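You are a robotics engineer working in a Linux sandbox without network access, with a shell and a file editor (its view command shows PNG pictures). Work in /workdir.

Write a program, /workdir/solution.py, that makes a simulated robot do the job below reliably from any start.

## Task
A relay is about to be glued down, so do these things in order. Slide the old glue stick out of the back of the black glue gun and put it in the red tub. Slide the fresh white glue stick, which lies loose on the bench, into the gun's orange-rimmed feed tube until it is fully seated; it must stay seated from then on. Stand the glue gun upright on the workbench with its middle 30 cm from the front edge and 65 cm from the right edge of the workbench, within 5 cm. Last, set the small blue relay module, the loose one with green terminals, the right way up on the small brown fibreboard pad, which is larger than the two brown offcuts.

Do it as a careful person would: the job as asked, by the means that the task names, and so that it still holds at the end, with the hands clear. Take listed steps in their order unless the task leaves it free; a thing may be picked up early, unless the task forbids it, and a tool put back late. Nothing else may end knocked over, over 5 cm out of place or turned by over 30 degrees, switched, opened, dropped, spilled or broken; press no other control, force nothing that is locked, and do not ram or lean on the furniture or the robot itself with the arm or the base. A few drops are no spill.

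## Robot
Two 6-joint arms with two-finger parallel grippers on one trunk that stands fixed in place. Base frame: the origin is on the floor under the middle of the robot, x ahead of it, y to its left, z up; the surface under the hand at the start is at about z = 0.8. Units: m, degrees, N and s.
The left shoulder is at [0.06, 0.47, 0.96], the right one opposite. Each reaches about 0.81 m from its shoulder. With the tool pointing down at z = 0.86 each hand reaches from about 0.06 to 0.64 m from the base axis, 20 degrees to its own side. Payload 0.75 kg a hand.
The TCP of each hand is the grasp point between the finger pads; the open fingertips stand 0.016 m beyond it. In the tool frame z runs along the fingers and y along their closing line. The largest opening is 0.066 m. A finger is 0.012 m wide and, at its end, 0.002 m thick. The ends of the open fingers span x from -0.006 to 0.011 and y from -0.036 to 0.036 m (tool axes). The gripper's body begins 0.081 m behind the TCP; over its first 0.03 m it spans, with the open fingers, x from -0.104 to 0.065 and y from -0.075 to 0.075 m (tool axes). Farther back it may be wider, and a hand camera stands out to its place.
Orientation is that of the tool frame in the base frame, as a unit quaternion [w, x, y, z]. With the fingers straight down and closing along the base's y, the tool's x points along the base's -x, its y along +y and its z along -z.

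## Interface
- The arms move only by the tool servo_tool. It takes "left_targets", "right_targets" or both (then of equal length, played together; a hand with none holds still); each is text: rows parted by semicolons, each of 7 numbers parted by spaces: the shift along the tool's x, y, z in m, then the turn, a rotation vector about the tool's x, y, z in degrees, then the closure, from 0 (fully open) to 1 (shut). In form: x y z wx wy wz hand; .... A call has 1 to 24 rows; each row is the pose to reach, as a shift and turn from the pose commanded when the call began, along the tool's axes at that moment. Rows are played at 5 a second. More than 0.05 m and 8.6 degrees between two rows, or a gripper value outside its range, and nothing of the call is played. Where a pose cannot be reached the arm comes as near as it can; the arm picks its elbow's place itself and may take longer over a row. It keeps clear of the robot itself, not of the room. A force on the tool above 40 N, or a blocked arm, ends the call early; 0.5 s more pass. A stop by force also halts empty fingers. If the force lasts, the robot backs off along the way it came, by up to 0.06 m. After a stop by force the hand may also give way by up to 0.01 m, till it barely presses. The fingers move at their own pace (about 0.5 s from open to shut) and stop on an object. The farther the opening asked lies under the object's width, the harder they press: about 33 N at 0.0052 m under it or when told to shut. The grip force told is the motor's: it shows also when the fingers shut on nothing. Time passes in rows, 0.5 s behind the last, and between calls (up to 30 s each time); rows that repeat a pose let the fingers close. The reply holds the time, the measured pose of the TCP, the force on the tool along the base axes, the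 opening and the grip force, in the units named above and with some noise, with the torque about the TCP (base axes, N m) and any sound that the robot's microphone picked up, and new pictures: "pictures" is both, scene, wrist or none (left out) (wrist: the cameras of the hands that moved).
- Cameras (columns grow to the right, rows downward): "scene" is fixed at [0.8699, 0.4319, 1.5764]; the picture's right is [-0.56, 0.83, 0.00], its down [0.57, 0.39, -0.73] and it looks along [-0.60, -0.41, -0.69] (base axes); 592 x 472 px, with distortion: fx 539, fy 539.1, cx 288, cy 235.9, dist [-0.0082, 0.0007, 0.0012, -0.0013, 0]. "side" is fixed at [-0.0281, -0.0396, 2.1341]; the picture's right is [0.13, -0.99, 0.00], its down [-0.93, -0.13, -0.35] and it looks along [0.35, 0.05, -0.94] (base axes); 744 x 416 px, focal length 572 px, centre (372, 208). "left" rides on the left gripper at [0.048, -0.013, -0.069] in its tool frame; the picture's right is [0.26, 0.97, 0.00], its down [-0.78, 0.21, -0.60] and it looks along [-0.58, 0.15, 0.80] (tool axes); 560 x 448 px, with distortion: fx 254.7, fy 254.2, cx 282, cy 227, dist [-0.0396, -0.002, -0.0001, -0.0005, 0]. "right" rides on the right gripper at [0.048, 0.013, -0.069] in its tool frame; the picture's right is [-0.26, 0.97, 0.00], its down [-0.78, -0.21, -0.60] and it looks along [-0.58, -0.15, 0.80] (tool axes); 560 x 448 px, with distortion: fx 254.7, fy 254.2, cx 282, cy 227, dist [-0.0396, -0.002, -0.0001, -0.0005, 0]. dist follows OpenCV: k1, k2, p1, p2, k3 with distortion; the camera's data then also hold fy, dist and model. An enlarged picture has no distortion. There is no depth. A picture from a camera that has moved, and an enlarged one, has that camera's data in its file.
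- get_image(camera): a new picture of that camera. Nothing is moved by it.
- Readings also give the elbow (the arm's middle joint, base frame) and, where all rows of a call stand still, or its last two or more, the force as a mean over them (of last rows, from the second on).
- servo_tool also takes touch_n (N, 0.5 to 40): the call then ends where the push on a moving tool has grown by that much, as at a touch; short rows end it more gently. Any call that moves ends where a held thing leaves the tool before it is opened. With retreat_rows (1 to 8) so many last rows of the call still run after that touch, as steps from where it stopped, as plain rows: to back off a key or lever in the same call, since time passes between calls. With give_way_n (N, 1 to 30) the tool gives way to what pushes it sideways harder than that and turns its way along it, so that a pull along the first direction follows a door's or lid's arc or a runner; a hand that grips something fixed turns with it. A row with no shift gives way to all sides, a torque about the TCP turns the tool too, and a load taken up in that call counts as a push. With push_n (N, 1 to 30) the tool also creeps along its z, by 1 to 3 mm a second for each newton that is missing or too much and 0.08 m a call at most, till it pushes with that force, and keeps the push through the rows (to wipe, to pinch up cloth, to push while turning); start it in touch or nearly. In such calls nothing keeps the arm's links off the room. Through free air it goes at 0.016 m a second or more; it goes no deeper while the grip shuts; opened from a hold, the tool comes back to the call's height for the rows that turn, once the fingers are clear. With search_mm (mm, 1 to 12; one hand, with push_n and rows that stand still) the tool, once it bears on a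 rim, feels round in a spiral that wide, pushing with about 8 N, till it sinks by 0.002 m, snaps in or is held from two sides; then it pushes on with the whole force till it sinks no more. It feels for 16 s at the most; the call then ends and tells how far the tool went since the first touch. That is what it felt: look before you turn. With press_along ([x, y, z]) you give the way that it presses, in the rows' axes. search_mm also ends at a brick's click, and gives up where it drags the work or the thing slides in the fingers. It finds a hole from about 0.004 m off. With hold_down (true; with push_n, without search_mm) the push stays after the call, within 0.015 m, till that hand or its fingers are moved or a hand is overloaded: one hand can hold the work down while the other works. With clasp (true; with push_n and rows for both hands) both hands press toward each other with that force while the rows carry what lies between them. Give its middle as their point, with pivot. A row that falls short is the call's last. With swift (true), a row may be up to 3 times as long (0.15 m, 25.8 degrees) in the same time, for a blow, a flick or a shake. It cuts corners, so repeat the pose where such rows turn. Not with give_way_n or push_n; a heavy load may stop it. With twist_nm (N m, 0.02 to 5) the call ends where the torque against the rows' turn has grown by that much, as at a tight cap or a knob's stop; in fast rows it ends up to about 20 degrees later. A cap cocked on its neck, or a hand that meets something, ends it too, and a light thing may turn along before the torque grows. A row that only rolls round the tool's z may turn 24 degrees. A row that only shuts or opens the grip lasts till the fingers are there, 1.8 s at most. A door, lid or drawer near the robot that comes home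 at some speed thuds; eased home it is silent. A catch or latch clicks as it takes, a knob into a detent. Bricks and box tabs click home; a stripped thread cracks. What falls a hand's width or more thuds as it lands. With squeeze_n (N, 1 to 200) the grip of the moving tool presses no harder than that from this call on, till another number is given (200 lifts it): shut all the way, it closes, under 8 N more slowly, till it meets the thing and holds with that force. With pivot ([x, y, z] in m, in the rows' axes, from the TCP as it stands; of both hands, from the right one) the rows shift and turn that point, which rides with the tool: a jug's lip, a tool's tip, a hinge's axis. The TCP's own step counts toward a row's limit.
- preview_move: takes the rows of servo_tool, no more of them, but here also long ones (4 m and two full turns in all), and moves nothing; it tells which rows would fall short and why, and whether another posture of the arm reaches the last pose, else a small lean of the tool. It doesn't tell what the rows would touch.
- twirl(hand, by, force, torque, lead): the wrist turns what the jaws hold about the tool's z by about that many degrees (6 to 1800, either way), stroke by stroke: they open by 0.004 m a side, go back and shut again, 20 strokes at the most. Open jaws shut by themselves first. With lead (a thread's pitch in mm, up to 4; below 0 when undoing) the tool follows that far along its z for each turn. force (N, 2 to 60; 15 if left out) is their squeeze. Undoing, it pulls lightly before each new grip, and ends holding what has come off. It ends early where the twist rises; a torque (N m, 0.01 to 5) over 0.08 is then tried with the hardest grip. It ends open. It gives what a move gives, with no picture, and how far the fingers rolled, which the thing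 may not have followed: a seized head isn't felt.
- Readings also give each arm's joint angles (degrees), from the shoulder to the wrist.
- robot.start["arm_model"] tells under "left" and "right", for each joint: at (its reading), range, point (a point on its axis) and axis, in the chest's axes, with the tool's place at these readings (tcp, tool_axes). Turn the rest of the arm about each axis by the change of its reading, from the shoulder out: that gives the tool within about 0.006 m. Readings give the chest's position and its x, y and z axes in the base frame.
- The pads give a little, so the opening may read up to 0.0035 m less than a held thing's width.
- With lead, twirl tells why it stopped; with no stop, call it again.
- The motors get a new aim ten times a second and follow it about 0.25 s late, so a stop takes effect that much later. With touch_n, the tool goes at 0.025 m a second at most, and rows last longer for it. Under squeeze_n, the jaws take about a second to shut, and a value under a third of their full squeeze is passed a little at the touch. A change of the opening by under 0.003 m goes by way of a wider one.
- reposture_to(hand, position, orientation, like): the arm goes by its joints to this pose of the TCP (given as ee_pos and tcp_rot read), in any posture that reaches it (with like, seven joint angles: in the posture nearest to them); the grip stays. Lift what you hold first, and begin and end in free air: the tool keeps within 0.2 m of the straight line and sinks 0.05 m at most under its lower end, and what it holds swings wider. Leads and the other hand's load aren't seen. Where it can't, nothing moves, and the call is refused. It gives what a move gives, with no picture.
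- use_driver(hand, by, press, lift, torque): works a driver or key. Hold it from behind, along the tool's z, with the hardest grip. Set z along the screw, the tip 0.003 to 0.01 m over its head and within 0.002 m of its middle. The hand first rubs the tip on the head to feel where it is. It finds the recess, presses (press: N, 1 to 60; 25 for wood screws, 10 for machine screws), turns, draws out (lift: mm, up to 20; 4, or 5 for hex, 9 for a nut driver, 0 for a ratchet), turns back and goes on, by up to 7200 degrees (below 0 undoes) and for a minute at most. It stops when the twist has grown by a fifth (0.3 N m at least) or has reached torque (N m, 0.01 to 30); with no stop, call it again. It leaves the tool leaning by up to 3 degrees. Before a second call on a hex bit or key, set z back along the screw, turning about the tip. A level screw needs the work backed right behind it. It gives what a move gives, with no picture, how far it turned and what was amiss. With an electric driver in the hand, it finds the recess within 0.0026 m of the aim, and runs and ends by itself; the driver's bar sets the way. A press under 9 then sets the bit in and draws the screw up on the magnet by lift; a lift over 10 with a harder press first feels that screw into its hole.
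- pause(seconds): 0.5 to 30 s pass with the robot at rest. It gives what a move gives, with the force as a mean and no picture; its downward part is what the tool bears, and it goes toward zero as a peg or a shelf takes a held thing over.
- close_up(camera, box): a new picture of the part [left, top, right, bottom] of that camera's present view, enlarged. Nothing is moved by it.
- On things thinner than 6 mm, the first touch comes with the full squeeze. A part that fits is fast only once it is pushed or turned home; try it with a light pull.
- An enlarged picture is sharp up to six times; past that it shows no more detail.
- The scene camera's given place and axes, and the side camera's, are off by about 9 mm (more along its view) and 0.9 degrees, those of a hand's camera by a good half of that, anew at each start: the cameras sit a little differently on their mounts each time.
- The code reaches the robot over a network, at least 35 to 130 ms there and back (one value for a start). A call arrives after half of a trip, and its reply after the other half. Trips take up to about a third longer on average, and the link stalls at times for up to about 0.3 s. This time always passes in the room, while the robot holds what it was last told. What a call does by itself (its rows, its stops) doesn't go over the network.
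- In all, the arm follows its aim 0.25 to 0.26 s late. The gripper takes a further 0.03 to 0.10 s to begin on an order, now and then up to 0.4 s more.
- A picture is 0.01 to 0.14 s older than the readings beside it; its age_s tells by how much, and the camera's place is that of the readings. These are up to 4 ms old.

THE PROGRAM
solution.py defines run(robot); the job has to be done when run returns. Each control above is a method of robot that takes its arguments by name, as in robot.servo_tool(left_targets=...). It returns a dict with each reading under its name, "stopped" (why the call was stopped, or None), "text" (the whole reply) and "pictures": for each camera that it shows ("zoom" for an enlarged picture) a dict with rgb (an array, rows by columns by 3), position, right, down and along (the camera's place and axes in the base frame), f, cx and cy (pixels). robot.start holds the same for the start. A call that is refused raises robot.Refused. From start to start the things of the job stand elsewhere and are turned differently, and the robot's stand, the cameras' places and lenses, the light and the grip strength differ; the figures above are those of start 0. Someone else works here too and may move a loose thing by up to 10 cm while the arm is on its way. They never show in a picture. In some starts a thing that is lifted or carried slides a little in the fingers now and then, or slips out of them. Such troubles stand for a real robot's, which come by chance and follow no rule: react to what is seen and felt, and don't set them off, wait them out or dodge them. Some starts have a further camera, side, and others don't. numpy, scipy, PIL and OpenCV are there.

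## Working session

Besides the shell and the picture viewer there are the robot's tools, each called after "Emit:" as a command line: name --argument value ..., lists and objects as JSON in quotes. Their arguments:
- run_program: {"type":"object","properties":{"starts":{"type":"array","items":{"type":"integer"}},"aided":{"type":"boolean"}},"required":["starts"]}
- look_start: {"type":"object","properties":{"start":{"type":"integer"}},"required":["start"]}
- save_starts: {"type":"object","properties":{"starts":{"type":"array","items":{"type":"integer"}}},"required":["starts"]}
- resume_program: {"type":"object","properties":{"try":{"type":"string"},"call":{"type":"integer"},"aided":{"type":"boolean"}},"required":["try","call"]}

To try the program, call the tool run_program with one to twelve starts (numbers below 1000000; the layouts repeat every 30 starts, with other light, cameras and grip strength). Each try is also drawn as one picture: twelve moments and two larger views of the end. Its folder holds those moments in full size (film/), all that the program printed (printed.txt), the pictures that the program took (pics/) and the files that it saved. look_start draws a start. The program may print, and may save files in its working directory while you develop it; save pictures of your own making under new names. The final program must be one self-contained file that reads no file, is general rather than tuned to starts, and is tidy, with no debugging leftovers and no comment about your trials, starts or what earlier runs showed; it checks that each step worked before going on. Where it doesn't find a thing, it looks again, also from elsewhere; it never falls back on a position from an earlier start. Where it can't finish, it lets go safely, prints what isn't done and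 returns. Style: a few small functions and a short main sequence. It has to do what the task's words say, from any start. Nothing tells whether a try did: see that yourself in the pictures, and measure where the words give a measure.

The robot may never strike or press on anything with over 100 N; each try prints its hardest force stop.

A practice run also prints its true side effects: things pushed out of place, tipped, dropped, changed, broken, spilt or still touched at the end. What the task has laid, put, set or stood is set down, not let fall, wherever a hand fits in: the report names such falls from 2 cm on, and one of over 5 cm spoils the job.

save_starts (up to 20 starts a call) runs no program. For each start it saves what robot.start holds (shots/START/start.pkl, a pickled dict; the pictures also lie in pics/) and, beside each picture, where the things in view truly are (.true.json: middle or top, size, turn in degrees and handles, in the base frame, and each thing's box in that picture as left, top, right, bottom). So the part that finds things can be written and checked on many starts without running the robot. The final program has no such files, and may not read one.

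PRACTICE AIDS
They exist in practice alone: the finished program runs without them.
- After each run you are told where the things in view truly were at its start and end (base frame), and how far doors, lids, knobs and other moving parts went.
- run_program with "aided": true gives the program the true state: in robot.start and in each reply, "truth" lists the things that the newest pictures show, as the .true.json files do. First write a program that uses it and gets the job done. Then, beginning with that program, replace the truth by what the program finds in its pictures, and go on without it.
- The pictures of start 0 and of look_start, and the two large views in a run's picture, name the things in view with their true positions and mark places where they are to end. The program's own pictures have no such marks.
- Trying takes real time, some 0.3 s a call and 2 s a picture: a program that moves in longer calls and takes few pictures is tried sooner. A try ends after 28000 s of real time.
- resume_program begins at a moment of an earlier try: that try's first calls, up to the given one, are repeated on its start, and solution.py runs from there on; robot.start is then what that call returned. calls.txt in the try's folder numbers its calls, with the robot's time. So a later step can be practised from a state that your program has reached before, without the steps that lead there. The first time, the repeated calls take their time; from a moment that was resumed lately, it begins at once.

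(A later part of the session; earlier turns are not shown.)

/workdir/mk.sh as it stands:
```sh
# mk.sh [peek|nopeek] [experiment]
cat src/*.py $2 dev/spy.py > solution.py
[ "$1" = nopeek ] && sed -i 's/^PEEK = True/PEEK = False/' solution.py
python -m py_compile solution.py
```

View /workdir/v.png

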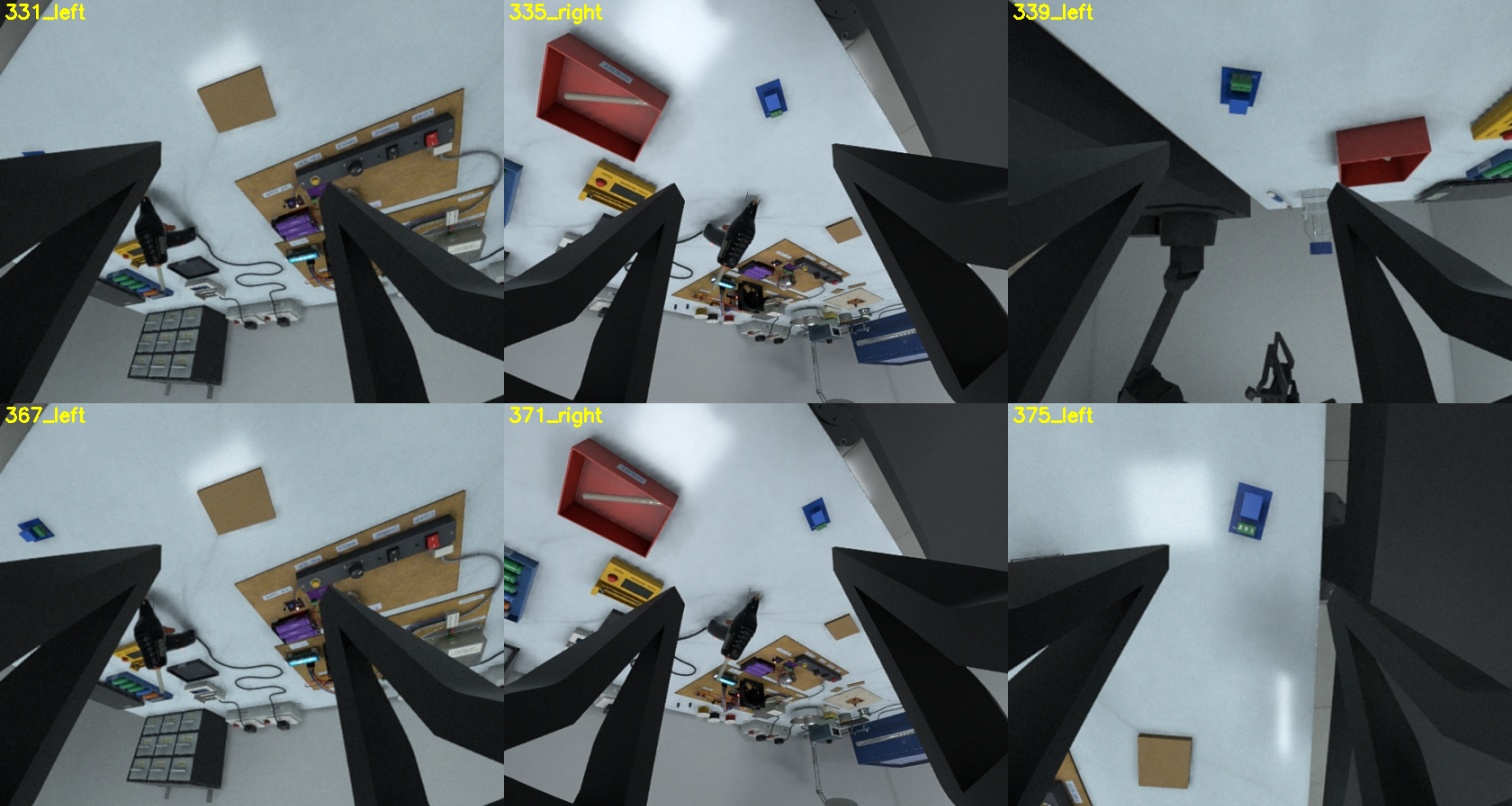

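Emit:
run_program --starts '[3000,4021,5012,6003,7024,8015,9006,10027,11018,12009,13030,14021]'

```text
start 3000: the program ran to its end; ended at 545 s after 319 calls; force stops 0; side effects: none; picture: runs/024_start3000/film.png
truly, at the start (base frame, m): hot glue stick middle [0.621, 0.146, 0.904], turned 113.0 degrees; spent cell tub middle [0.355, -0.232, 0.82], turned 10.0 degrees; hot glue stick middle [0.468, 0.108, 0.804], turned -130.0 degrees; glue gun feed tube top [0.608, 0.175, 0.866], turned -96.0 degrees; glue gun middle [0.619, 0.151, 0.86], turned 113.0 degrees; workbench middle [0.67, 0.26, 0.4], turned -90.0 degrees; relay module middle [0.27, -0.076, 0.808], turned 162.0 degrees; fibreboard mounting pad middle [0.345, 0.289, 0.803], turned -96.0 degrees; test button middle [0.566, -0.189, 0.823], slid to -0.0 (shut 0.0, open 0.002); cell tester middle [0.579, -0.16, 0.815], turned -90.0 degrees; fan test button middle [0.538, 0.298, 0.825], slid to -0.0 (shut 0.0, open 0.002); speed dial middle [0.538, 0.355, 0.829], turned to 0.0 degrees (shut 0.0, open 240.0); cap middle [0.365, -0.45, 0.929], turned -90.0 degrees; tester bay spring middle [0.605, -0.192, 0.822], slid to -0.0016 (shut -0.002, open 0.001); charge switch middle [0.538, 0.405, 0.824], turned to -12.0 degrees (shut -12.0, open 12.0); red motor wire middle [0.608, 0.293, 0.838]
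truly, at the end (base frame, m): hot glue stick middle [0.355, -0.232, 0.806], turned -21.0 degrees; spent cell tub middle [0.355, -0.232, 0.82], turned 10.0 degrees; hot glue stick middle [0.499, 0.012, 0.903], turned 175.0 degrees; glue gun feed tube top [0.467, 0.015, 0.864], turned -35.0 degrees; glue gun middle [0.494, 0.012, 0.858], turned 174.0 degrees; workbench middle [0.67, 0.26, 0.4], turned -90.0 degrees; relay module middle [0.345, 0.287, 0.814], turned 130.0 degrees; fibreboard mounting pad middle [0.346, 0.288, 0.803], turned -96.0 degrees; cap middle [0.365, -0.45, 0.929], turned -90.0 degrees; bottle of rinse water middle [0.365, -0.45, 0.868], turned -90.0 degrees; lab beaker middle [0.38, -0.555, 0.847], turned -90.0 degrees; flux cleaning toothbrush middle [0.275, -0.5, 0.808], turned -82.0 degrees; load switch middle [0.538, 0.45, 0.824], turned to -12.0 degrees (shut -12.0, open 12.0); charge switch middle [0.538, 0.405, 0.824], turned to -12.0 degrees (shut -12.0, open 12.0); speed dial middle [0.538, 0.355, 0.829], turned to 0.0 degrees (shut 0.0, open 240.0); fan test button middle [0.538, 0.298, 0.825], slid to -0.0 (shut 0.0, open 0.002)
truly, parts that move: test button slides from 0 (shut) to 2 (open) mm: -0 at the start, -0 to -0 on the way, -0 at the end; fan test button slides from 0 (shut) to 2 (open) mm: -0 at the start, -0 to -0 on the way, -0 at the end; speed dial turns from 0 (shut) to 240 (open) degrees: 0 at the start, 0 to 0 on the way, 0 at the end; tester bay spring slides from -2 (shut) to 1 (open) mm: -1.6 at the start, -1.6 to -1.6 on the way, -1.6 at the end; charge switch turns from -12 (shut) to 12 (open) degrees: -12 at the start, -12 to -12 on the way, -12 at the end; load switch turns from -12 (shut) to 12 (open) degrees: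 -12 at the start, -12 to -12 on the way, -12 at the end; glue gun trigger turns from 0 (shut) to 16 (open) degrees: -0 at the start, -0 to -0 on the way, -0 at the end; centre holder bay spring slides from -2 (shut) to 1 (open) mm: -0.1 at the start, -0.1 to -0.1 on the way, -0.1 at the end

start 4021: the program ran to its end; ended at 657 s after 375 calls; force stops 0; side effects: none; picture: runs/024_start4021/film.png
truly, at the start (base frame, m): hot glue stick middle [0.671, 0.096, 0.904], turned 113.0 degrees; spent cell tub middle [0.465, -0.225, 0.82], turned 106.0 degrees; hot glue stick middle [0.365, 0.061, 0.804], turned -22.0 degrees; glue gun feed tube top [0.658, 0.125, 0.866], turned -96.0 degrees; glue gun middle [0.669, 0.101, 0.86], turned 113.0 degrees; workbench middle [0.72, 0.21, 0.4], turned -90.0 degrees; relay module middle [0.358, -0.141, 0.808], turned 164.0 degrees; fibreboard mounting pad middle [0.444, 0.214, 0.803], turned 158.0 degrees; fan test button middle [0.588, 0.248, 0.825], slid to -0.0 (shut 0.0, open 0.002); speed dial middle [0.588, 0.305, 0.829], turned to 0.0 degrees (shut 0.0, open 240.0); charge switch middle [0.588, 0.355, 0.824], turned to -12.0 degrees (shut -12.0, open 12.0); red motor wire middle [0.657, 0.243, 0.838]; glue gun trigger middle [0.668, 0.102, 0.839], turned to -0.0 degrees (shut 0.0, open 16.0); battery board middle [0.64, 0.285, 0.822], turned -90.0 degrees; lithium cell with the torn sleeve middle [0.676, 0.176, 0.814], turned 92.0 degrees; black current sensor link wire middle [0.662, 0.24, 0.81]
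truly, at the end (base frame, m): hot glue stick middle [0.466, -0.223, 0.806], turned 138.0 degrees; spent cell tub middle [0.465, -0.225, 0.82], turned 106.0 degrees; hot glue stick middle [0.57, -0.028, 0.903], turned -179.0 degrees; glue gun feed tube top [0.538, -0.029, 0.864], turned -27.0 degrees; glue gun middle [0.565, -0.028, 0.858], turned -178.0 degrees; workbench middle [0.72, 0.21, 0.4], turned -90.0 degrees; relay module middle [0.446, 0.214, 0.814], turned 172.0 degrees; fibreboard mounting pad middle [0.445, 0.213, 0.803], turned 158.0 degrees; cap middle [0.415, -0.5, 0.929], turned -90.0 degrees; bottle of rinse water middle [0.415, -0.5, 0.868], turned -90.0 degrees; flux cleaning toothbrush middle [0.325, -0.55, 0.808], turned -82.0 degrees; lab beaker middle [0.43, -0.605, 0.847], turned -90.0 degrees; load switch middle [0.588, 0.4, 0.824], turned to -12.0 degrees (shut -12.0, open 12.0); charge switch middle [0.588, 0.355, 0.824], turned to -12.0 degrees (shut -12.0, open 12.0)
truly, parts that move: fan test button slides from 0 (shut) to 2 (open) mm: -0 at the start, -0 to -0 on the way, -0 at the end; speed dial turns from 0 (shut) to 240 (open) degrees: 0 at the start, 0 to 0 on the way, 0 at the end; charge switch turns from -12 (shut) to 12 (open) degrees: -12 at the start, -12 to -12 on the way, -12 at the end; glue gun trigger turns from 0 (shut) to 16 (open) degrees: -0 at the start, -0 to -0 on the way, -0 at the end; load switch turns from -12 (shut) to 12 (open) degrees: -12 at the start, -12 to -12 on the way, -12 at the end; test button slides from 0 (shut) to 2 (open) mm: -0 at the start, -0 to -0 on the way, -0 at the end; tester bay spring slides from -2 (shut) to 1 (open) mm: -1.6 at the start, -1.6 to -1.6 on the way, -1.6 at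 the end; back holder bay spring slides from -2 (shut) to 1 (open) mm: -0.1 at the start, -0.1 to -0.1 on the way, -0.1 at the end
While trying to bring the glue gun within reach of both hands: the glue gun is no longer where it was

start 5012: the program ran to its end; ended at 722 s after 423 calls; force stops 0; side effects: none; picture: runs/024_start5012/film.png
truly, at the start (base frame, m): hot glue stick middle [0.621, 0.046, 0.904], turned 113.0 degrees; spent cell tub middle [0.312, -0.344, 0.82], turned -142.0 degrees; hot glue stick middle [0.309, -0.018, 0.804], turned 147.0 degrees; glue gun feed tube top [0.608, 0.075, 0.866], turned -96.0 degrees; glue gun middle [0.619, 0.051, 0.86], turned 113.0 degrees; workbench middle [0.67, 0.16, 0.4], turned -90.0 degrees; relay module middle [0.303, -0.147, 0.808], turned -106.0 degrees; fibreboard mounting pad middle [0.421, 0.189, 0.803], turned 91.0 degrees; fan test button middle [0.538, 0.198, 0.825], slid to -0.0 (shut 0.0, open 0.002); test button middle [0.566, -0.289, 0.823], slid to -0.0 (shut 0.0, open 0.002); speed dial middle [0.538, 0.255, 0.829], turned to 0.0 degrees (shut 0.0, open 240.0); cell tester middle [0.58, -0.26, 0.815], turned -90.0 degrees; charge switch middle [0.538, 0.305, 0.824], turned to -12.0 degrees (shut -12.0, open 12.0); cap middle [0.365, -0.55, 0.929], turned -90.0 degrees; red motor wire middle [0.607, 0.193, 0.838]; battery board middle [0.59, 0.235, 0.822], turned -90.0 degrees
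truly, at the end (base frame, m): hot glue stick middle [0.32, -0.348, 0.806], turned -110.0 degrees; spent cell tub middle [0.312, -0.344, 0.82], turned -142.0 degrees; hot glue stick middle [0.516, -0.112, 0.903], turned 17.0 degrees; glue gun feed tube top [0.486, -0.121, 0.864], turned -11.0 degrees; glue gun middle [0.511, -0.113, 0.858], turned -162.0 degrees; workbench middle [0.67, 0.16, 0.4], turned -90.0 degrees; relay module middle [0.421, 0.188, 0.814], turned 2.0 degrees; fibreboard mounting pad middle [0.421, 0.189, 0.803], turned 91.0 degrees; cap middle [0.365, -0.55, 0.929], turned -90.0 degrees; bottle of rinse water middle [0.365, -0.55, 0.868], turned -90.0 degrees; flux cleaning toothbrush middle [0.275, -0.6, 0.808], turned -82.0 degrees; lab beaker middle [0.38, -0.655, 0.847], turned -90.0 degrees; load switch middle [0.538, 0.35, 0.824], turned to -12.0 degrees (shut -12.0, open 12.0); fibreboard offcut middle [0.53, 0.5, 0.801], turned -20.0 degrees; charge switch middle [0.538, 0.305, 0.824], turned to -12.0 degrees (shut -12.0, open 12.0); speed dial middle [0.538, 0.255, 0.829], turned to 0.0 degrees (shut 0.0, open 240.0)
truly, parts that move: fan test button slides from 0 (shut) to 2 (open) mm: -0 at the start, -0 to -0 on the way, -0 at the end; test button slides from 0 (shut) to 2 (open) mm: -0 at the start, -0 to -0 on the way, -0 at the end; speed dial turns from 0 (shut) to 240 (open) degrees: 0 at the start, 0 to 0 on the way, 0 at the end; charge switch turns from -12 (shut) to 12 (open) degrees: -12 at the start, -12 to -12 on the way, -12 at the end; load switch turns from -12 (shut) to 12 (open) degrees: -12 at the start, -12 to -12 on the way, -12 at the end; glue gun trigger turns from 0 (shut) to 16 (open) degrees: -0 at the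 start, -0 to -0 on the way, -0 at the end; front holder bay spring slides from -2 (shut) to 1 (open) mm: -0.1 at the start, -0.1 to -0.1 on the way, -0.1 at the end; back holder bay spring slides from -2 (shut) to 1 (open) mm: -0.1 at the start, -0.1 to -0.1 on the way, -0.1 at the end
While trying to set the relay the right way up on the pad: the relay is not in the fingers

start 6003: the program ran to its end; ended at 626 s after 356 calls; force stops 0; side effects: none; picture: runs/024_start6003/film.png
truly, at the start (base frame, m): hot glue stick middle [0.621, 0.096, 0.904], turned 113.0 degrees; spent cell tub middle [0.451, -0.254, 0.82], turned -70.0 degrees; hot glue stick middle [0.524, 0.048, 0.804], turned -124.0 degrees; glue gun feed tube top [0.608, 0.125, 0.866], turned -96.0 degrees; glue gun middle [0.619, 0.101, 0.86], turned 113.0 degrees; workbench middle [0.67, 0.21, 0.4], turned -90.0 degrees; relay module middle [0.283, -0.063, 0.808], turned -156.0 degrees; fibreboard mounting pad middle [0.368, 0.272, 0.803], turned 52.0 degrees; fan test button middle [0.538, 0.248, 0.825], slid to -0.0 (shut 0.0, open 0.002); speed dial middle [0.538, 0.305, 0.829], turned to 0.0 degrees (shut 0.0, open 240.0); glue gun trigger middle [0.618, 0.102, 0.839], turned to -0.0 degrees (shut 0.0, open 16.0); red motor wire middle [0.607, 0.243, 0.838]; charge switch middle [0.538, 0.355, 0.824], turned to -12.0 degrees (shut -12.0, open 12.0); lithium cell with the torn sleeve middle [0.626, 0.176, 0.814], turned 92.0 degrees; battery board middle [0.59, 0.285, 0.822], turned -90.0 degrees; black battery wire middle [0.626, 0.247, 0.831]
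truly, at the end (base frame, m): hot glue stick middle [0.444, -0.253, 0.806], turned -101.0 degrees; spent cell tub middle [0.451, -0.254, 0.82], turned -70.0 degrees; hot glue stick middle [0.518, -0.033, 0.903], turned -1.0 degrees; glue gun feed tube top [0.487, -0.032, 0.864], turned -31.0 degrees; glue gun middle [0.514, -0.033, 0.858], turned 178.0 degrees; workbench middle [0.67, 0.21, 0.4], turned -90.0 degrees; relay module middle [0.369, 0.271, 0.814], turned -8.0 degrees; fibreboard mounting pad middle [0.368, 0.272, 0.803], turned 52.0 degrees; cap middle [0.365, -0.5, 0.929], turned -90.0 degrees; bottle of rinse water middle [0.365, -0.5, 0.868], turned -90.0 degrees; flux cleaning toothbrush middle [0.275, -0.55, 0.808], turned -82.0 degrees; lab beaker middle [0.38, -0.605, 0.847], turned -90.0 degrees; load switch middle [0.538, 0.4, 0.824], turned to -12.0 degrees (shut -12.0, open 12.0); charge switch middle [0.538, 0.355, 0.824], turned to -12.0 degrees (shut -12.0, open 12.0); fibreboard offcut middle [0.53, 0.55, 0.801], turned -20.0 degrees; speed dial middle [0.538, 0.305, 0.829], turned to 0.0 degrees (shut 0.0, open 240.0)
truly, parts that move: fan test button slides from 0 (shut) to 2 (open) mm: -0 at the start, -0 to -0 on the way, -0 at the end; speed dial turns from 0 (shut) to 240 (open) degrees: 0 at the start, 0 to 0 on the way, 0 at the end; glue gun trigger turns from 0 (shut) to 16 (open) degrees: -0 at the start, -0 to -0 on the way, -0 at the end; charge switch turns from -12 (shut) to 12 (open) degrees: -12 at the start, -12 to -12 on the way, -12 at the end; load switch turns from -12 (shut) to 12 (open) degrees: -12 at the start, -12 to -12 on the way, -12 at the end; test button slides from 0 (shut) to 2 (open) mm: -0 at the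 start, -0 to -0 on the way, -0 at the end; back holder bay spring slides from -2 (shut) to 1 (open) mm: -0.1 at the start, -0.1 to -0.1 on the way, -0.1 at the end; tester bay spring slides from -2 (shut) to 1 (open) mm: -1.6 at the start, -1.6 to -1.6 on the way, -1.6 at the end

start 7024: the program ran to its end; ended at 961 s after 569 calls; force stops 0; side effects: none; picture: runs/024_start7024/film.png
truly, at the start (base frame, m): hot glue stick middle [0.621, 0.096, 0.904], turned 113.0 degrees; spent cell tub middle [0.361, -0.151, 0.82], turned -176.0 degrees; hot glue stick middle [0.46, 0.026, 0.804], turned -44.0 degrees; glue gun feed tube top [0.608, 0.125, 0.866], turned -96.0 degrees; glue gun middle [0.619, 0.101, 0.86], turned 113.0 degrees; workbench middle [0.67, 0.21, 0.4], turned -90.0 degrees; relay module middle [0.297, 0.076, 0.808], turned 143.0 degrees; fibreboard mounting pad middle [0.416, 0.149, 0.803], turned -150.0 degrees; fan test button middle [0.538, 0.248, 0.825], slid to -0.0 (shut 0.0, open 0.002); speed dial middle [0.538, 0.305, 0.829], turned to 0.0 degrees (shut 0.0, open 240.0); test button middle [0.566, -0.239, 0.823], slid to -0.0 (shut 0.0, open 0.002); cap middle [0.365, -0.5, 0.929], turned -90.0 degrees; cell tester middle [0.579, -0.21, 0.815], turned -90.0 degrees; glue gun trigger middle [0.618, 0.102, 0.839], turned to -0.0 degrees (shut 0.0, open 16.0); red motor wire middle [0.607, 0.243, 0.838]
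truly, at the end (base frame, m): hot glue stick middle [0.362, -0.149, 0.806], turned -28.0 degrees; spent cell tub middle [0.361, -0.151, 0.82], turned -176.0 degrees; hot glue stick middle [0.514, -0.037, 0.903], turned -6.0 degrees; glue gun feed tube top [0.483, -0.034, 0.864], turned -34.0 degrees; glue gun middle [0.509, -0.036, 0.858], turned 174.0 degrees; workbench middle [0.67, 0.21, 0.4], turned -90.0 degrees; relay module middle [0.418, 0.147, 0.814], turned 178.0 degrees; fibreboard mounting pad middle [0.416, 0.149, 0.803], turned -150.0 degrees; cap middle [0.365, -0.5, 0.929], turned -90.0 degrees; bottle of rinse water middle [0.365, -0.5, 0.868], turned -90.0 degrees; flux cleaning toothbrush middle [0.275, -0.55, 0.808], turned -82.0 degrees; lab beaker middle [0.38, -0.605, 0.847], turned -90.0 degrees; load switch middle [0.538, 0.4, 0.824], turned to -12.0 degrees (shut -12.0, open 12.0); charge switch middle [0.538, 0.355, 0.824], turned to -12.0 degrees (shut -12.0, open 12.0); fibreboard offcut middle [0.53, 0.55, 0.801], turned -20.0 degrees; speed dial middle [0.538, 0.305, 0.829], turned to 0.0 degrees (shut 0.0, open 240.0)
truly, parts that move: fan test button slides from 0 (shut) to 2 (open) mm: -0 at the start, -0 to -0 on the way, -0 at the end; speed dial turns from 0 (shut) to 240 (open) degrees: 0 at the start, 0 to 0 on the way, 0 at the end; test button slides from 0 (shut) to 2 (open) mm: -0 at the start, -0 to -0 on the way, -0 at the end; glue gun trigger turns from 0 (shut) to 16 (open) degrees: -0 at the start, -0 to -0 on the way, -0 at the end; load switch turns from -12 (shut) to 12 (open) degrees: -12 at the start, -12 to -12 on the way, -12 at the end; charge switch turns from -12 (shut) to 12 (open) degrees: -12 at the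 start, -12 to -12 on the way, -12 at the end; tester bay spring slides from -2 (shut) to 1 (open) mm: -1.6 at the start, -1.6 to -1.6 on the way, -1.6 at the end; centre holder bay spring slides from -2 (shut) to 1 (open) mm: -0.1 at the start, -0.1 to -0.1 on the way, -0.1 at the end
While trying to slide the fresh stick into the feed tube until it is seated: the fresh stick does not find the feed tube
While trying to stand the glue gun at its place with the fresh stick still seated: the glue gun is no longer where it was

start 8015: the program ran to its end; ended at 631 s after 374 calls; force stops 0; side effects: none; picture: runs/024_start8015/film.png
truly, at the start (base frame, m): hot glue stick middle [0.621, 0.146, 0.904], turned 113.0 degrees; spent cell tub middle [0.404, -0.166, 0.82], turned 87.0 degrees; hot glue stick middle [0.417, -0.008, 0.804], turned 135.0 degrees; glue gun feed tube top [0.608, 0.175, 0.866], turned -96.0 degrees; glue gun middle [0.619, 0.151, 0.86], turned 113.0 degrees; workbench middle [0.67, 0.26, 0.4], turned -90.0 degrees; relay module middle [0.354, 0.102, 0.808], turned -73.0 degrees; fibreboard mounting pad middle [0.376, 0.266, 0.803], turned 55.0 degrees; fan test button middle [0.538, 0.298, 0.825], slid to -0.0 (shut 0.0, open 0.002); speed dial middle [0.538, 0.355, 0.829], turned to 0.0 degrees (shut 0.0, open 240.0); charge switch middle [0.538, 0.405, 0.824], turned to -12.0 degrees (shut -12.0, open 12.0); red motor wire middle [0.607, 0.293, 0.838]; battery board middle [0.59, 0.335, 0.822], turned -90.0 degrees; glue gun trigger middle [0.618, 0.152, 0.839], turned to -0.0 degrees (shut 0.0, open 16.0); load switch middle [0.538, 0.45, 0.824], turned to -12.0 degrees (shut -12.0, open 12.0); black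 battery wire middle [0.626, 0.298, 0.831]
truly, at the end (base frame, m): hot glue stick middle [0.407, -0.165, 0.806], turned 118.0 degrees; spent cell tub middle [0.404, -0.166, 0.82], turned 87.0 degrees; hot glue stick middle [0.512, 0.017, 0.903], turned -5.0 degrees; glue gun feed tube top [0.481, 0.02, 0.864], turned -33.0 degrees; glue gun middle [0.507, 0.018, 0.858], turned 175.0 degrees; workbench middle [0.67, 0.26, 0.4], turned -90.0 degrees; relay module middle [0.375, 0.268, 0.814], turned 26.0 degrees; fibreboard mounting pad middle [0.376, 0.266, 0.803], turned 55.0 degrees; cap middle [0.365, -0.45, 0.929], turned -90.0 degrees; bottle of rinse water middle [0.365, -0.45, 0.868], turned -90.0 degrees; flux cleaning toothbrush middle [0.275, -0.5, 0.808], turned -82.0 degrees; lab beaker middle [0.38, -0.555, 0.847], turned -90.0 degrees; load switch middle [0.538, 0.45, 0.824], turned to -12.0 degrees (shut -12.0, open 12.0); charge switch middle [0.538, 0.405, 0.824], turned to -12.0 degrees (shut -12.0, open 12.0); speed dial middle [0.538, 0.355, 0.829], turned to 0.0 degrees (shut 0.0, open 240.0); fan test button middle [0.538, 0.298, 0.825], slid to -0.0 (shut 0.0, open 0.002)
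truly, parts that move: fan test button slides from 0 (shut) to 2 (open) mm: -0 at the start, -0 to -0 on the way, -0 at the end; speed dial turns from 0 (shut) to 240 (open) degrees: 0 at the start, 0 to 0 on the way, 0 at the end; charge switch turns from -12 (shut) to 12 (open) degrees: -12 at the start, -12 to -12 on the way, -12 at the end; glue gun trigger turns from 0 (shut) to 16 (open) degrees: -0 at the start, -0 to -0 on the way, -0 at the end; load switch turns from -12 (shut) to 12 (open) degrees: -12 at the start, -12 to -12 on the way, -12 at the end; test button slides from 0 (shut) to 2 (open) mm: -0 at the start, -0 to -0 on the way, -0 at the end; tester bay spring slides from -2 (shut) to 1 (open) mm: -1.6 at the start, -1.6 to -1.6 on the way, -1.6 at the end; front holder bay spring slides from -2 (shut) to 1 (open) mm: -0.1 at the start, -0.1 to -0.1 on the way, -0.1 at the end
While trying to stand the glue gun at its place with the fresh stick still seated: the glue gun is no longer where it was
While trying to stand the glue gun at its place with the fresh stick still seated: the glue gun is no longer where it was

start 9006: the program ran to its end; ended at 677 s after 386 calls; force stops 0; side effects: none; picture: runs/024_start9006/film.png
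truly, at the start (base frame, m): hot glue stick middle [0.671, 0.146, 0.904], turned 113.0 degrees; spent cell tub middle [0.507, -0.155, 0.82], turned -177.0 degrees; hot glue stick middle [0.436, 0.082, 0.804], turned 44.0 degrees; glue gun feed tube top [0.658, 0.175, 0.866], turned -96.0 degrees; glue gun middle [0.669, 0.151, 0.86], turned 113.0 degrees; workbench middle [0.72, 0.26, 0.4], turned -90.0 degrees; relay module middle [0.367, -0.093, 0.808], turned -79.0 degrees; fibreboard mounting pad middle [0.382, 0.231, 0.803], turned -8.0 degrees; fan test button middle [0.588, 0.298, 0.825], slid to -0.0 (shut 0.0, open 0.002); speed dial middle [0.588, 0.355, 0.829], turned to 0.0 degrees (shut 0.0, open 240.0); glue gun trigger middle [0.668, 0.152, 0.839], turned to -0.0 degrees (shut 0.0, open 16.0); red motor wire middle [0.658, 0.293, 0.838]; cap middle [0.415, -0.45, 0.929], turned -90.0 degrees; test button middle [0.616, -0.189, 0.823], slid to -0.0 (shut 0.0, open 0.002); charge switch middle [0.588, 0.405, 0.824], turned to -12.0 degrees (shut -12.0, open 12.0); front holder bay spring middle [0.677, 0.19, 0.814], slid to -0.0001 (shut -0.002, open 0.001)
truly, at the end (base frame, m): hot glue stick middle [0.508, -0.152, 0.806], turned -145.0 degrees; spent cell tub middle [0.507, -0.155, 0.82], turned -177.0 degrees; hot glue stick middle [0.566, 0.012, 0.903], turned -180.0 degrees; glue gun feed tube top [0.535, 0.012, 0.864], turned -28.0 degrees; glue gun middle [0.561, 0.012, 0.858], turned -179.0 degrees; workbench middle [0.72, 0.26, 0.4], turned -90.0 degrees; relay module middle [0.383, 0.229, 0.814], turned -9.0 degrees; fibreboard mounting pad middle [0.382, 0.231, 0.803], turned -8.0 degrees; cap middle [0.415, -0.45, 0.929], turned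 -90.0 degrees; bottle of rinse water middle [0.415, -0.45, 0.868], turned -90.0 degrees; flux cleaning toothbrush middle [0.325, -0.5, 0.808], turned -82.0 degrees; lab beaker middle [0.43, -0.555, 0.847], turned -90.0 degrees; load switch middle [0.588, 0.45, 0.824], turned to -12.0 degrees (shut -12.0, open 12.0); charge switch middle [0.588, 0.405, 0.824], turned to -12.0 degrees (shut -12.0, open 12.0); speed dial middle [0.588, 0.355, 0.829], turned to 0.0 degrees (shut 0.0, open 240.0)
truly, parts that move: fan test button slides from 0 (shut) to 2 (open) mm: -0 at the start, -0 to -0 on the way, -0 at the end; speed dial turns from 0 (shut) to 240 (open) degrees: 0 at the start, 0 to 0 on the way, 0 at the end; glue gun trigger turns from 0 (shut) to 16 (open) degrees: -0 at the start, -0 to -0 on the way, -0 at the end; test button slides from 0 (shut) to 2 (open) mm: -0 at the start, -0 to -0 on the way, -0 at the end; charge switch turns from -12 (shut) to 12 (open) degrees: -12 at the start, -12 to -12 on the way, -12 at the end; front holder bay spring slides from -2 (shut) to 1 (open) mm: -0.1 at the start, -0.1 to -0.1 on the way, -0.1 at the end; load switch turns from -12 (shut) to 12 (open) degrees: -12 at the start, -12 to -12 on the way, -12 at the end; tester bay spring slides from -2 (shut) to 1 (open) mm: -1.6 at the start, -1.6 to -1.6 on the way, -1.6 at the end

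start 10027: the program ran to its end; ended at 689 s after 387 calls; force stops 0; side effects: none; picture: runs/024_start10027/film.png
truly, at the start (base frame, m): hot glue stick middle [0.621, 0.046, 0.904], turned 113.0 degrees; spent cell tub middle [0.444, -0.344, 0.82], turned -45.0 degrees; hot glue stick middle [0.421, -0.054, 0.804], turned -50.0 degrees; glue gun feed tube top [0.608, 0.075, 0.866], turned -96.0 degrees; glue gun middle [0.619, 0.051, 0.86], turned 113.0 degrees; workbench middle [0.67, 0.16, 0.4], turned -90.0 degrees; relay module middle [0.254, -0.017, 0.808], turned 116.0 degrees; fibreboard mounting pad middle [0.308, 0.22, 0.803], turned -116.0 degrees; fan test button middle [0.538, 0.198, 0.825], slid to -0.0 (shut 0.0, open 0.002); speed dial middle [0.538, 0.255, 0.829], turned to 0.0 degrees (shut 0.0, open 240.0); charge switch middle [0.538, 0.305, 0.824], turned to -12.0 degrees (shut -12.0, open 12.0); red motor wire middle [0.607, 0.193, 0.838]; glue gun trigger middle [0.618, 0.052, 0.839], turned to -0.0 degrees (shut 0.0, open 16.0); battery board middle [0.59, 0.235, 0.822], turned -90.0 degrees; load switch middle [0.538, 0.35, 0.824], turned to -12.0 degrees (shut -12.0, open 12.0)
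truly, at the end (base frame, m): hot glue stick middle [0.445, -0.346, 0.806], turned 104.0 degrees; spent cell tub middle [0.444, -0.344, 0.82], turned -45.0 degrees; hot glue stick middle [0.52, -0.076, 0.903], turned 4.0 degrees; glue gun feed tube top [0.489, -0.077, 0.864], turned -26.0 degrees; glue gun middle [0.516, -0.076, 0.858], turned -177.0 degrees; workbench middle [0.67, 0.16, 0.4], turned -90.0 degrees; relay module middle [0.307, 0.215, 0.814], turned 64.0 degrees; fibreboard mounting pad middle [0.308, 0.22, 0.803], turned -116.0 degrees; cap middle [0.365, -0.55, 0.929], turned -90.0 degrees; bottle of rinse water middle [0.365, -0.55, 0.868], turned -90.0 degrees; flux cleaning toothbrush middle [0.275, -0.6, 0.808], turned -82.0 degrees; lab beaker middle [0.38, -0.655, 0.847], turned -90.0 degrees; load switch middle [0.538, 0.35, 0.824], turned to -12.0 degrees (shut -12.0, open 12.0); fibreboard offcut middle [0.53, 0.5, 0.801], turned -20.0 degrees; charge switch middle [0.538, 0.305, 0.824], turned to -12.0 degrees (shut -12.0, open 12.0); speed dial middle [0.538, 0.255, 0.829], turned to 0.0 degrees (shut 0.0, open 240.0)
truly, parts that move: fan test button slides from 0 (shut) to 2 (open) mm: -0 at the start, -0 to -0 on the way, -0 at the end; speed dial turns from 0 (shut) to 240 (open) degrees: 0 at the start, 0 to 0 on the way, 0 at the end; charge switch turns from -12 (shut) to 12 (open) degrees: -12 at the start, -12 to -12 on the way, -12 at the end; glue gun trigger turns from 0 (shut) to 16 (open) degrees: -0 at the start, -0 to -0 on the way, -0 at the end; load switch turns from -12 (shut) to 12 (open) degrees: -12 at the start, -12 to -12 on the way, -12 at the end; test button slides from 0 (shut) to 2 (open) mm: -0 at the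 start, -0 to -0 on the way, -0 at the end; tester bay spring slides from -2 (shut) to 1 (open) mm: -1.6 at the start, -1.6 to -1.6 on the way, -1.6 at the end; centre holder bay spring slides from -2 (shut) to 1 (open) mm: -0.1 at the start, -0.1 to -0.1 on the way, -0.1 at the end

start 11018: the program ran to its end; ended at 702 s after 410 calls; force stops 0; side effects: none; picture: runs/024_start11018/film.png
truly, at the start (base frame, m): hot glue stick middle [0.621, 0.046, 0.904], turned 113.0 degrees; spent cell tub middle [0.314, -0.297, 0.82], turned -92.0 degrees; hot glue stick middle [0.464, -0.044, 0.804], turned 113.0 degrees; glue gun feed tube top [0.608, 0.075, 0.866], turned -96.0 degrees; glue gun middle [0.619, 0.051, 0.86], turned 113.0 degrees; workbench middle [0.67, 0.16, 0.4], turned -90.0 degrees; relay module middle [0.366, 0.039, 0.808], turned -67.0 degrees; fibreboard mounting pad middle [0.424, 0.189, 0.803], turned -90.0 degrees; fan test button middle [0.538, 0.198, 0.825], slid to -0.0 (shut 0.0, open 0.002); speed dial middle [0.538, 0.255, 0.829], turned to 0.0 degrees (shut 0.0, open 240.0); charge switch middle [0.538, 0.305, 0.824], turned to -12.0 degrees (shut -12.0, open 12.0); red motor wire middle [0.607, 0.193, 0.838]; battery board middle [0.59, 0.235, 0.822], turned -90.0 degrees; load switch middle [0.538, 0.35, 0.824], turned to -12.0 degrees (shut -12.0, open 12.0); black battery wire middle [0.626, 0.198, 0.831]; black current sensor link wire middle [0.612, 0.19, 0.81]
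truly, at the end (base frame, m): hot glue stick middle [0.316, -0.296, 0.806], turned -61.0 degrees; spent cell tub middle [0.314, -0.297, 0.82], turned -91.0 degrees; hot glue stick middle [0.514, -0.114, 0.903], turned -160.0 degrees; glue gun feed tube top [0.485, -0.124, 0.864], turned -9.0 degrees; glue gun middle [0.509, -0.115, 0.858], turned -160.0 degrees; workbench middle [0.67, 0.16, 0.4], turned -90.0 degrees; relay module middle [0.427, 0.189, 0.814], turned -30.0 degrees; fibreboard mounting pad middle [0.424, 0.189, 0.803], turned -90.0 degrees; cap middle [0.365, -0.55, 0.929], turned -90.0 degrees; bottle of rinse water middle [0.365, -0.55, 0.868], turned -90.0 degrees; flux cleaning toothbrush middle [0.275, -0.6, 0.808], turned -82.0 degrees; lab beaker middle [0.38, -0.655, 0.847], turned -90.0 degrees; load switch middle [0.538, 0.35, 0.824], turned to -12.0 degrees (shut -12.0, open 12.0); fibreboard offcut middle [0.53, 0.5, 0.801], turned -20.0 degrees; charge switch middle [0.538, 0.305, 0.824], turned to -12.0 degrees (shut -12.0, open 12.0); speed dial middle [0.538, 0.255, 0.829], turned to 0.0 degrees (shut 0.0, open 240.0)
truly, parts that move: fan test button slides from 0 (shut) to 2 (open) mm: -0 at the start, -0 to -0 on the way, -0 at the end; speed dial turns from 0 (shut) to 240 (open) degrees: 0 at the start, 0 to 0 on the way, 0 at the end; charge switch turns from -12 (shut) to 12 (open) degrees: -12 at the start, -12 to -12 on the way, -12 at the end; load switch turns from -12 (shut) to 12 (open) degrees: -12 at the start, -12 to -12 on the way, -12 at the end; test button slides from 0 (shut) to 2 (open) mm: -0 at the start, -0 to -0 on the way, -0 at the end; tester bay spring slides from -2 (shut) to 1 (open) mm: -1.6 at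 the start, -1.6 to -1.6 on the way, -1.6 at the end; glue gun trigger turns from 0 (shut) to 16 (open) degrees: -0 at the start, -0 to -0 on the way, -0 at the end; front holder bay spring slides from -2 (shut) to 1 (open) mm: -0.1 at the start, -0.1 to -0.1 on the way, -0.1 at the end

start 12009: the program ran to its end; ended at 651 s after 364 calls; force stops 0; side effects: none; picture: runs/024_start12009/film.png
truly, at the start (base frame, m): hot glue stick middle [0.671, 0.096, 0.904], turned 113.0 degrees; spent cell tub middle [0.469, -0.211, 0.82], turned 104.0 degrees; hot glue stick middle [0.393, 0.071, 0.804], turned 179.0 degrees; glue gun feed tube top [0.658, 0.125, 0.866], turned -96.0 degrees; glue gun middle [0.669, 0.101, 0.86], turned 113.0 degrees; workbench middle [0.72, 0.21, 0.4], turned -90.0 degrees; relay module middle [0.314, -0.061, 0.808], turned 65.0 degrees; fibreboard mounting pad middle [0.409, 0.143, 0.803], turned -111.0 degrees; test button middle [0.616, -0.239, 0.823], slid to -0.0 (shut 0.0, open 0.002); cell tester middle [0.63, -0.21, 0.815], turned -90.0 degrees; cap middle [0.415, -0.5, 0.929], turned -90.0 degrees; tester bay spring middle [0.655, -0.242, 0.822], slid to -0.0016 (shut -0.002, open 0.001); bottle of rinse water middle [0.415, -0.5, 0.868], turned -90.0 degrees; fan test button middle [0.588, 0.248, 0.825], slid to -0.0 (shut 0.0, open 0.002)
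truly, at the end (base frame, m): hot glue stick middle [0.478, -0.202, 0.806], turned 137.0 degrees; spent cell tub middle [0.469, -0.211, 0.82], turned 104.0 degrees; hot glue stick middle [0.568, -0.032, 0.903], turned 14.0 degrees; glue gun feed tube top [0.538, -0.04, 0.864], turned -14.0 degrees; glue gun middle [0.563, -0.034, 0.858], turned -165.0 degrees; workbench middle [0.72, 0.21, 0.4], turned -90.0 degrees; relay module middle [0.411, 0.142, 0.814], turned 98.0 degrees; fibreboard mounting pad middle [0.409, 0.143, 0.803], turned -111.0 degrees; cap middle [0.415, -0.5, 0.929], turned -90.0 degrees; bottle of rinse water middle [0.415, -0.5, 0.868], turned -90.0 degrees; flux cleaning toothbrush middle [0.325, -0.55, 0.808], turned -82.0 degrees; lab beaker middle [0.43, -0.605, 0.847], turned -90.0 degrees; load switch middle [0.588, 0.4, 0.824], turned to -12.0 degrees (shut -12.0, open 12.0); charge switch middle [0.588, 0.355, 0.824], turned to -12.0 degrees (shut -12.0, open 12.0)
truly, parts that move: test button slides from 0 (shut) to 2 (open) mm: -0 at the start, -0 to -0 on the way, -0 at the end; tester bay spring slides from -2 (shut) to 1 (open) mm: -1.6 at the start, -1.6 to -1.6 on the way, -1.6 at the end; fan test button slides from 0 (shut) to 2 (open) mm: -0 at the start, -0 to -0 on the way, -0 at the end; load switch turns from -12 (shut) to 12 (open) degrees: -12 at the start, -12 to -12 on the way, -12 at the end; charge switch turns from -12 (shut) to 12 (open) degrees: -12 at the start, -12 to -12 on the way, -12 at the end; speed dial turns from 0 (shut) to 240 (open) degrees: 0 at the start, 0 to 0 on the way, 0 at the end; glue gun trigger turns from 0 (shut) to 16 (open) degrees: -0 at the start, -0 to -0 on the way, -0 at the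 end; back holder bay spring slides from -2 (shut) to 1 (open) mm: -0.1 at the start, -0.1 to -0.1 on the way, -0.1 at the end

start 13030: the program ran to its end; ended at 660 s after 375 calls; force stops 0; side effects: none; picture: runs/024_start13030/film.png
truly, at the start (base frame, m): hot glue stick middle [0.671, 0.096, 0.904], turned 113.0 degrees; spent cell tub middle [0.491, -0.232, 0.82], turned 136.0 degrees; hot glue stick middle [0.462, -0.021, 0.804], turned -97.0 degrees; glue gun feed tube top [0.658, 0.125, 0.866], turned -96.0 degrees; glue gun middle [0.669, 0.101, 0.86], turned 113.0 degrees; workbench middle [0.72, 0.21, 0.4], turned -90.0 degrees; relay module middle [0.328, 0.042, 0.808], turned -12.0 degrees; fibreboard mounting pad middle [0.404, 0.218, 0.803], turned 151.0 degrees; fan test button middle [0.588, 0.248, 0.825], slid to -0.0 (shut 0.0, open 0.002); speed dial middle [0.588, 0.305, 0.829], turned to 0.0 degrees (shut 0.0, open 240.0); charge switch middle [0.588, 0.355, 0.824], turned to -12.0 degrees (shut -12.0, open 12.0); red motor wire middle [0.657, 0.243, 0.838]; battery board middle [0.64, 0.285, 0.822], turned -90.0 degrees; load switch middle [0.588, 0.4, 0.824], turned to -12.0 degrees (shut -12.0, open 12.0); test button middle [0.616, -0.239, 0.823], slid to -0.0 (shut 0.0, open 0.002); black battery wire middle [0.676, 0.247, 0.831]
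truly, at the end (base frame, m): hot glue stick middle [0.491, -0.23, 0.806], turned -76.0 degrees; spent cell tub middle [0.491, -0.232, 0.82], turned 136.0 degrees; hot glue stick middle [0.566, -0.03, 0.903], turned 4.0 degrees; glue gun feed tube top [0.535, -0.033, 0.864], turned -24.0 degrees; glue gun middle [0.561, -0.03, 0.858], turned -175.0 degrees; workbench middle [0.72, 0.21, 0.4], turned -90.0 degrees; relay module middle [0.404, 0.217, 0.814], turned 0.0 degrees; fibreboard mounting pad middle [0.404, 0.218, 0.803], turned 151.0 degrees; cap middle [0.415, -0.5, 0.929], turned -90.0 degrees; bottle of rinse water middle [0.415, -0.5, 0.868], turned -90.0 degrees; flux cleaning toothbrush middle [0.325, -0.55, 0.808], turned -82.0 degrees; lab beaker middle [0.43, -0.605, 0.847], turned -90.0 degrees; load switch middle [0.588, 0.4, 0.824], turned to -12.0 degrees (shut -12.0, open 12.0)
truly, parts that move: fan test button slides from 0 (shut) to 2 (open) mm: -0 at the start, -0 to -0 on the way, -0 at the end; speed dial turns from 0 (shut) to 240 (open) degrees: 0 at the start, 0 to 0 on the way, 0 at the end; charge switch turns from -12 (shut) to 12 (open) degrees: -12 at the start, -12 to -12 on the way, -12 at the end; load switch turns from -12 (shut) to 12 (open) degrees: -12 at the start, -12 to -12 on the way, -12 at the end; test button slides from 0 (shut) to 2 (open) mm: -0 at the start, -0 to -0 on the way, -0 at the end; glue gun trigger turns from 0 (shut) to 16 (open) degrees: -0 at the start, -0 to -0 on the way, -0 at the end; tester bay spring slides from -2 (shut) to 1 (open) mm: -1.6 at the start, -1.6 to -1.6 on the way, -1.6 at the end; centre holder bay spring slides from -2 (shut) to 1 (open) mm: -0.1 at the start, -0.1 to -0.1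 on the way, -0.1 at the end
While trying to bring the glue gun within reach of both hands: the glue gun is no longer where it was

start 14021: the program ran to its end; ended at 526 s after 304 calls; force stops 0; side effects: none; picture: runs/024_start14021/film.png
truly, at the start (base frame, m): hot glue stick middle [0.621, 0.046, 0.904], turned 113.0 degrees; spent cell tub middle [0.297, -0.237, 0.82], turned -66.0 degrees; hot glue stick middle [0.428, -0.122, 0.804], turned -22.0 degrees; glue gun feed tube top [0.608, 0.075, 0.866], turned -96.0 degrees; glue gun middle [0.619, 0.051, 0.86], turned 113.0 degrees; workbench middle [0.67, 0.16, 0.4], turned -90.0 degrees; relay module middle [0.348, -0.02, 0.808], turned -178.0 degrees; fibreboard mounting pad middle [0.417, 0.108, 0.803], turned -112.0 degrees; test button middle [0.566, -0.289, 0.823], slid to -0.0 (shut 0.0, open 0.002); cell tester middle [0.58, -0.26, 0.815], turned -90.0 degrees; tester bay spring middle [0.605, -0.292, 0.822], slid to -0.0016 (shut -0.002, open 0.001); fan test button middle [0.538, 0.198, 0.825], slid to -0.0 (shut 0.0, open 0.002); glue gun trigger middle [0.618, 0.052, 0.839], turned to -0.0 degrees (shut 0.0, open 16.0); speed dial middle [0.538, 0.255, 0.829], turned to 0.0 degrees (shut 0.0, open 240.0); cap middle [0.365, -0.55, 0.929], turned -90.0 degrees; charge switch middle [0.538, 0.305, 0.824], turned to -12.0 degrees (shut -12.0, open 12.0)
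truly, at the end (base frame, m): hot glue stick middle [0.302, -0.239, 0.806], turned 83.0 degrees; spent cell tub middle [0.297, -0.237, 0.82], turned -66.0 degrees; hot glue stick middle [0.507, -0.082, 0.903], turned 173.0 degrees; glue gun feed tube top [0.476, -0.078, 0.864], turned -36.0 degrees; glue gun middle [0.502, -0.081, 0.858], turned 173.0 degrees; workbench middle [0.67, 0.16, 0.4], turned -90.0 degrees; relay module middle [0.419, 0.106, 0.814], turned -97.0 degrees; fibreboard mounting pad middle [0.417, 0.108, 0.803], turned -112.0 degrees; cap middle [0.365, -0.55, 0.929], turned -90.0 degrees; bottle of rinse water middle [0.365, -0.55, 0.868], turned -90.0 degrees; flux cleaning toothbrush middle [0.275, -0.6, 0.808], turned -82.0 degrees; lab beaker middle [0.38, -0.655, 0.847], turned -90.0 degrees; fibreboard offcut middle [0.53, 0.5, 0.801], turned -20.0 degrees; load switch middle [0.538, 0.35, 0.824], turned to -12.0 degrees (shut -12.0, open 12.0); charge switch middle [0.538, 0.305, 0.824], turned to -12.0 degrees (shut -12.0, open 12.0); test button middle [0.566, -0.289, 0.823], slid to -0.0 (shut 0.0, open 0.002)
truly, parts that move: test button slides from 0 (shut) to 2 (open) mm: -0 at the start, -0 to -0 on the way, -0 at the end; tester bay spring slides from -2 (shut) to 1 (open) mm: -1.6 at the start, -1.6 to -1.6 on the way, -1.6 at the end; fan test button slides from 0 (shut) to 2 (open) mm: -0 at the start, -0 to -0 on the way, -0 at the end; glue gun trigger turns from 0 (shut) to 16 (open) degrees: -0 at the start, -0 to -0 on the way, -0 at the end; speed dial turns from 0 (shut) to 240 (open) degrees: 0 at the start, 0 to 0 on the way, 0 at the end; charge switch turns from -12 (shut) to 12 (open) degrees: -12 at the start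, -12 to -12 on the way, -12 at the end; load switch turns from -12 (shut) to 12 (open) degrees: -12 at the start, -12 to -12 on the way, -12 at the end; centre holder bay spring slides from -2 (shut) to 1 (open) mm: -0.1 at the start, -0.1 to -0.1 on the way, -0.1 at the end
```

```bash
cd /workdir && sh mk.sh nopeek && ls runs/024_start5012/pics | head -8 && cat runs/024_start5012/pics/$(ls runs/024_start5012/pics | grep json | head -1)
```

```text
000_left.json
000_left.png
000_right.json
000_right.png
000_scene.json
000_scene.png
000_side.json
000_side.png
{"position": [0.2811, 0.1213, 1.1201], "right": [-0.2548, 0.9669, 0.0133], "down": [0.7806, 0.1976, 0.593], "along": [0.5708, 0.1614, -0.8051], "f": 254.7, "cx": 282.0, "cy": 227.0, "fy": 254.2, "dist": [-0.0396, -0.002, -0.0001, -0.0005, 0], "model": "radial", "age_s": 0.025}
```

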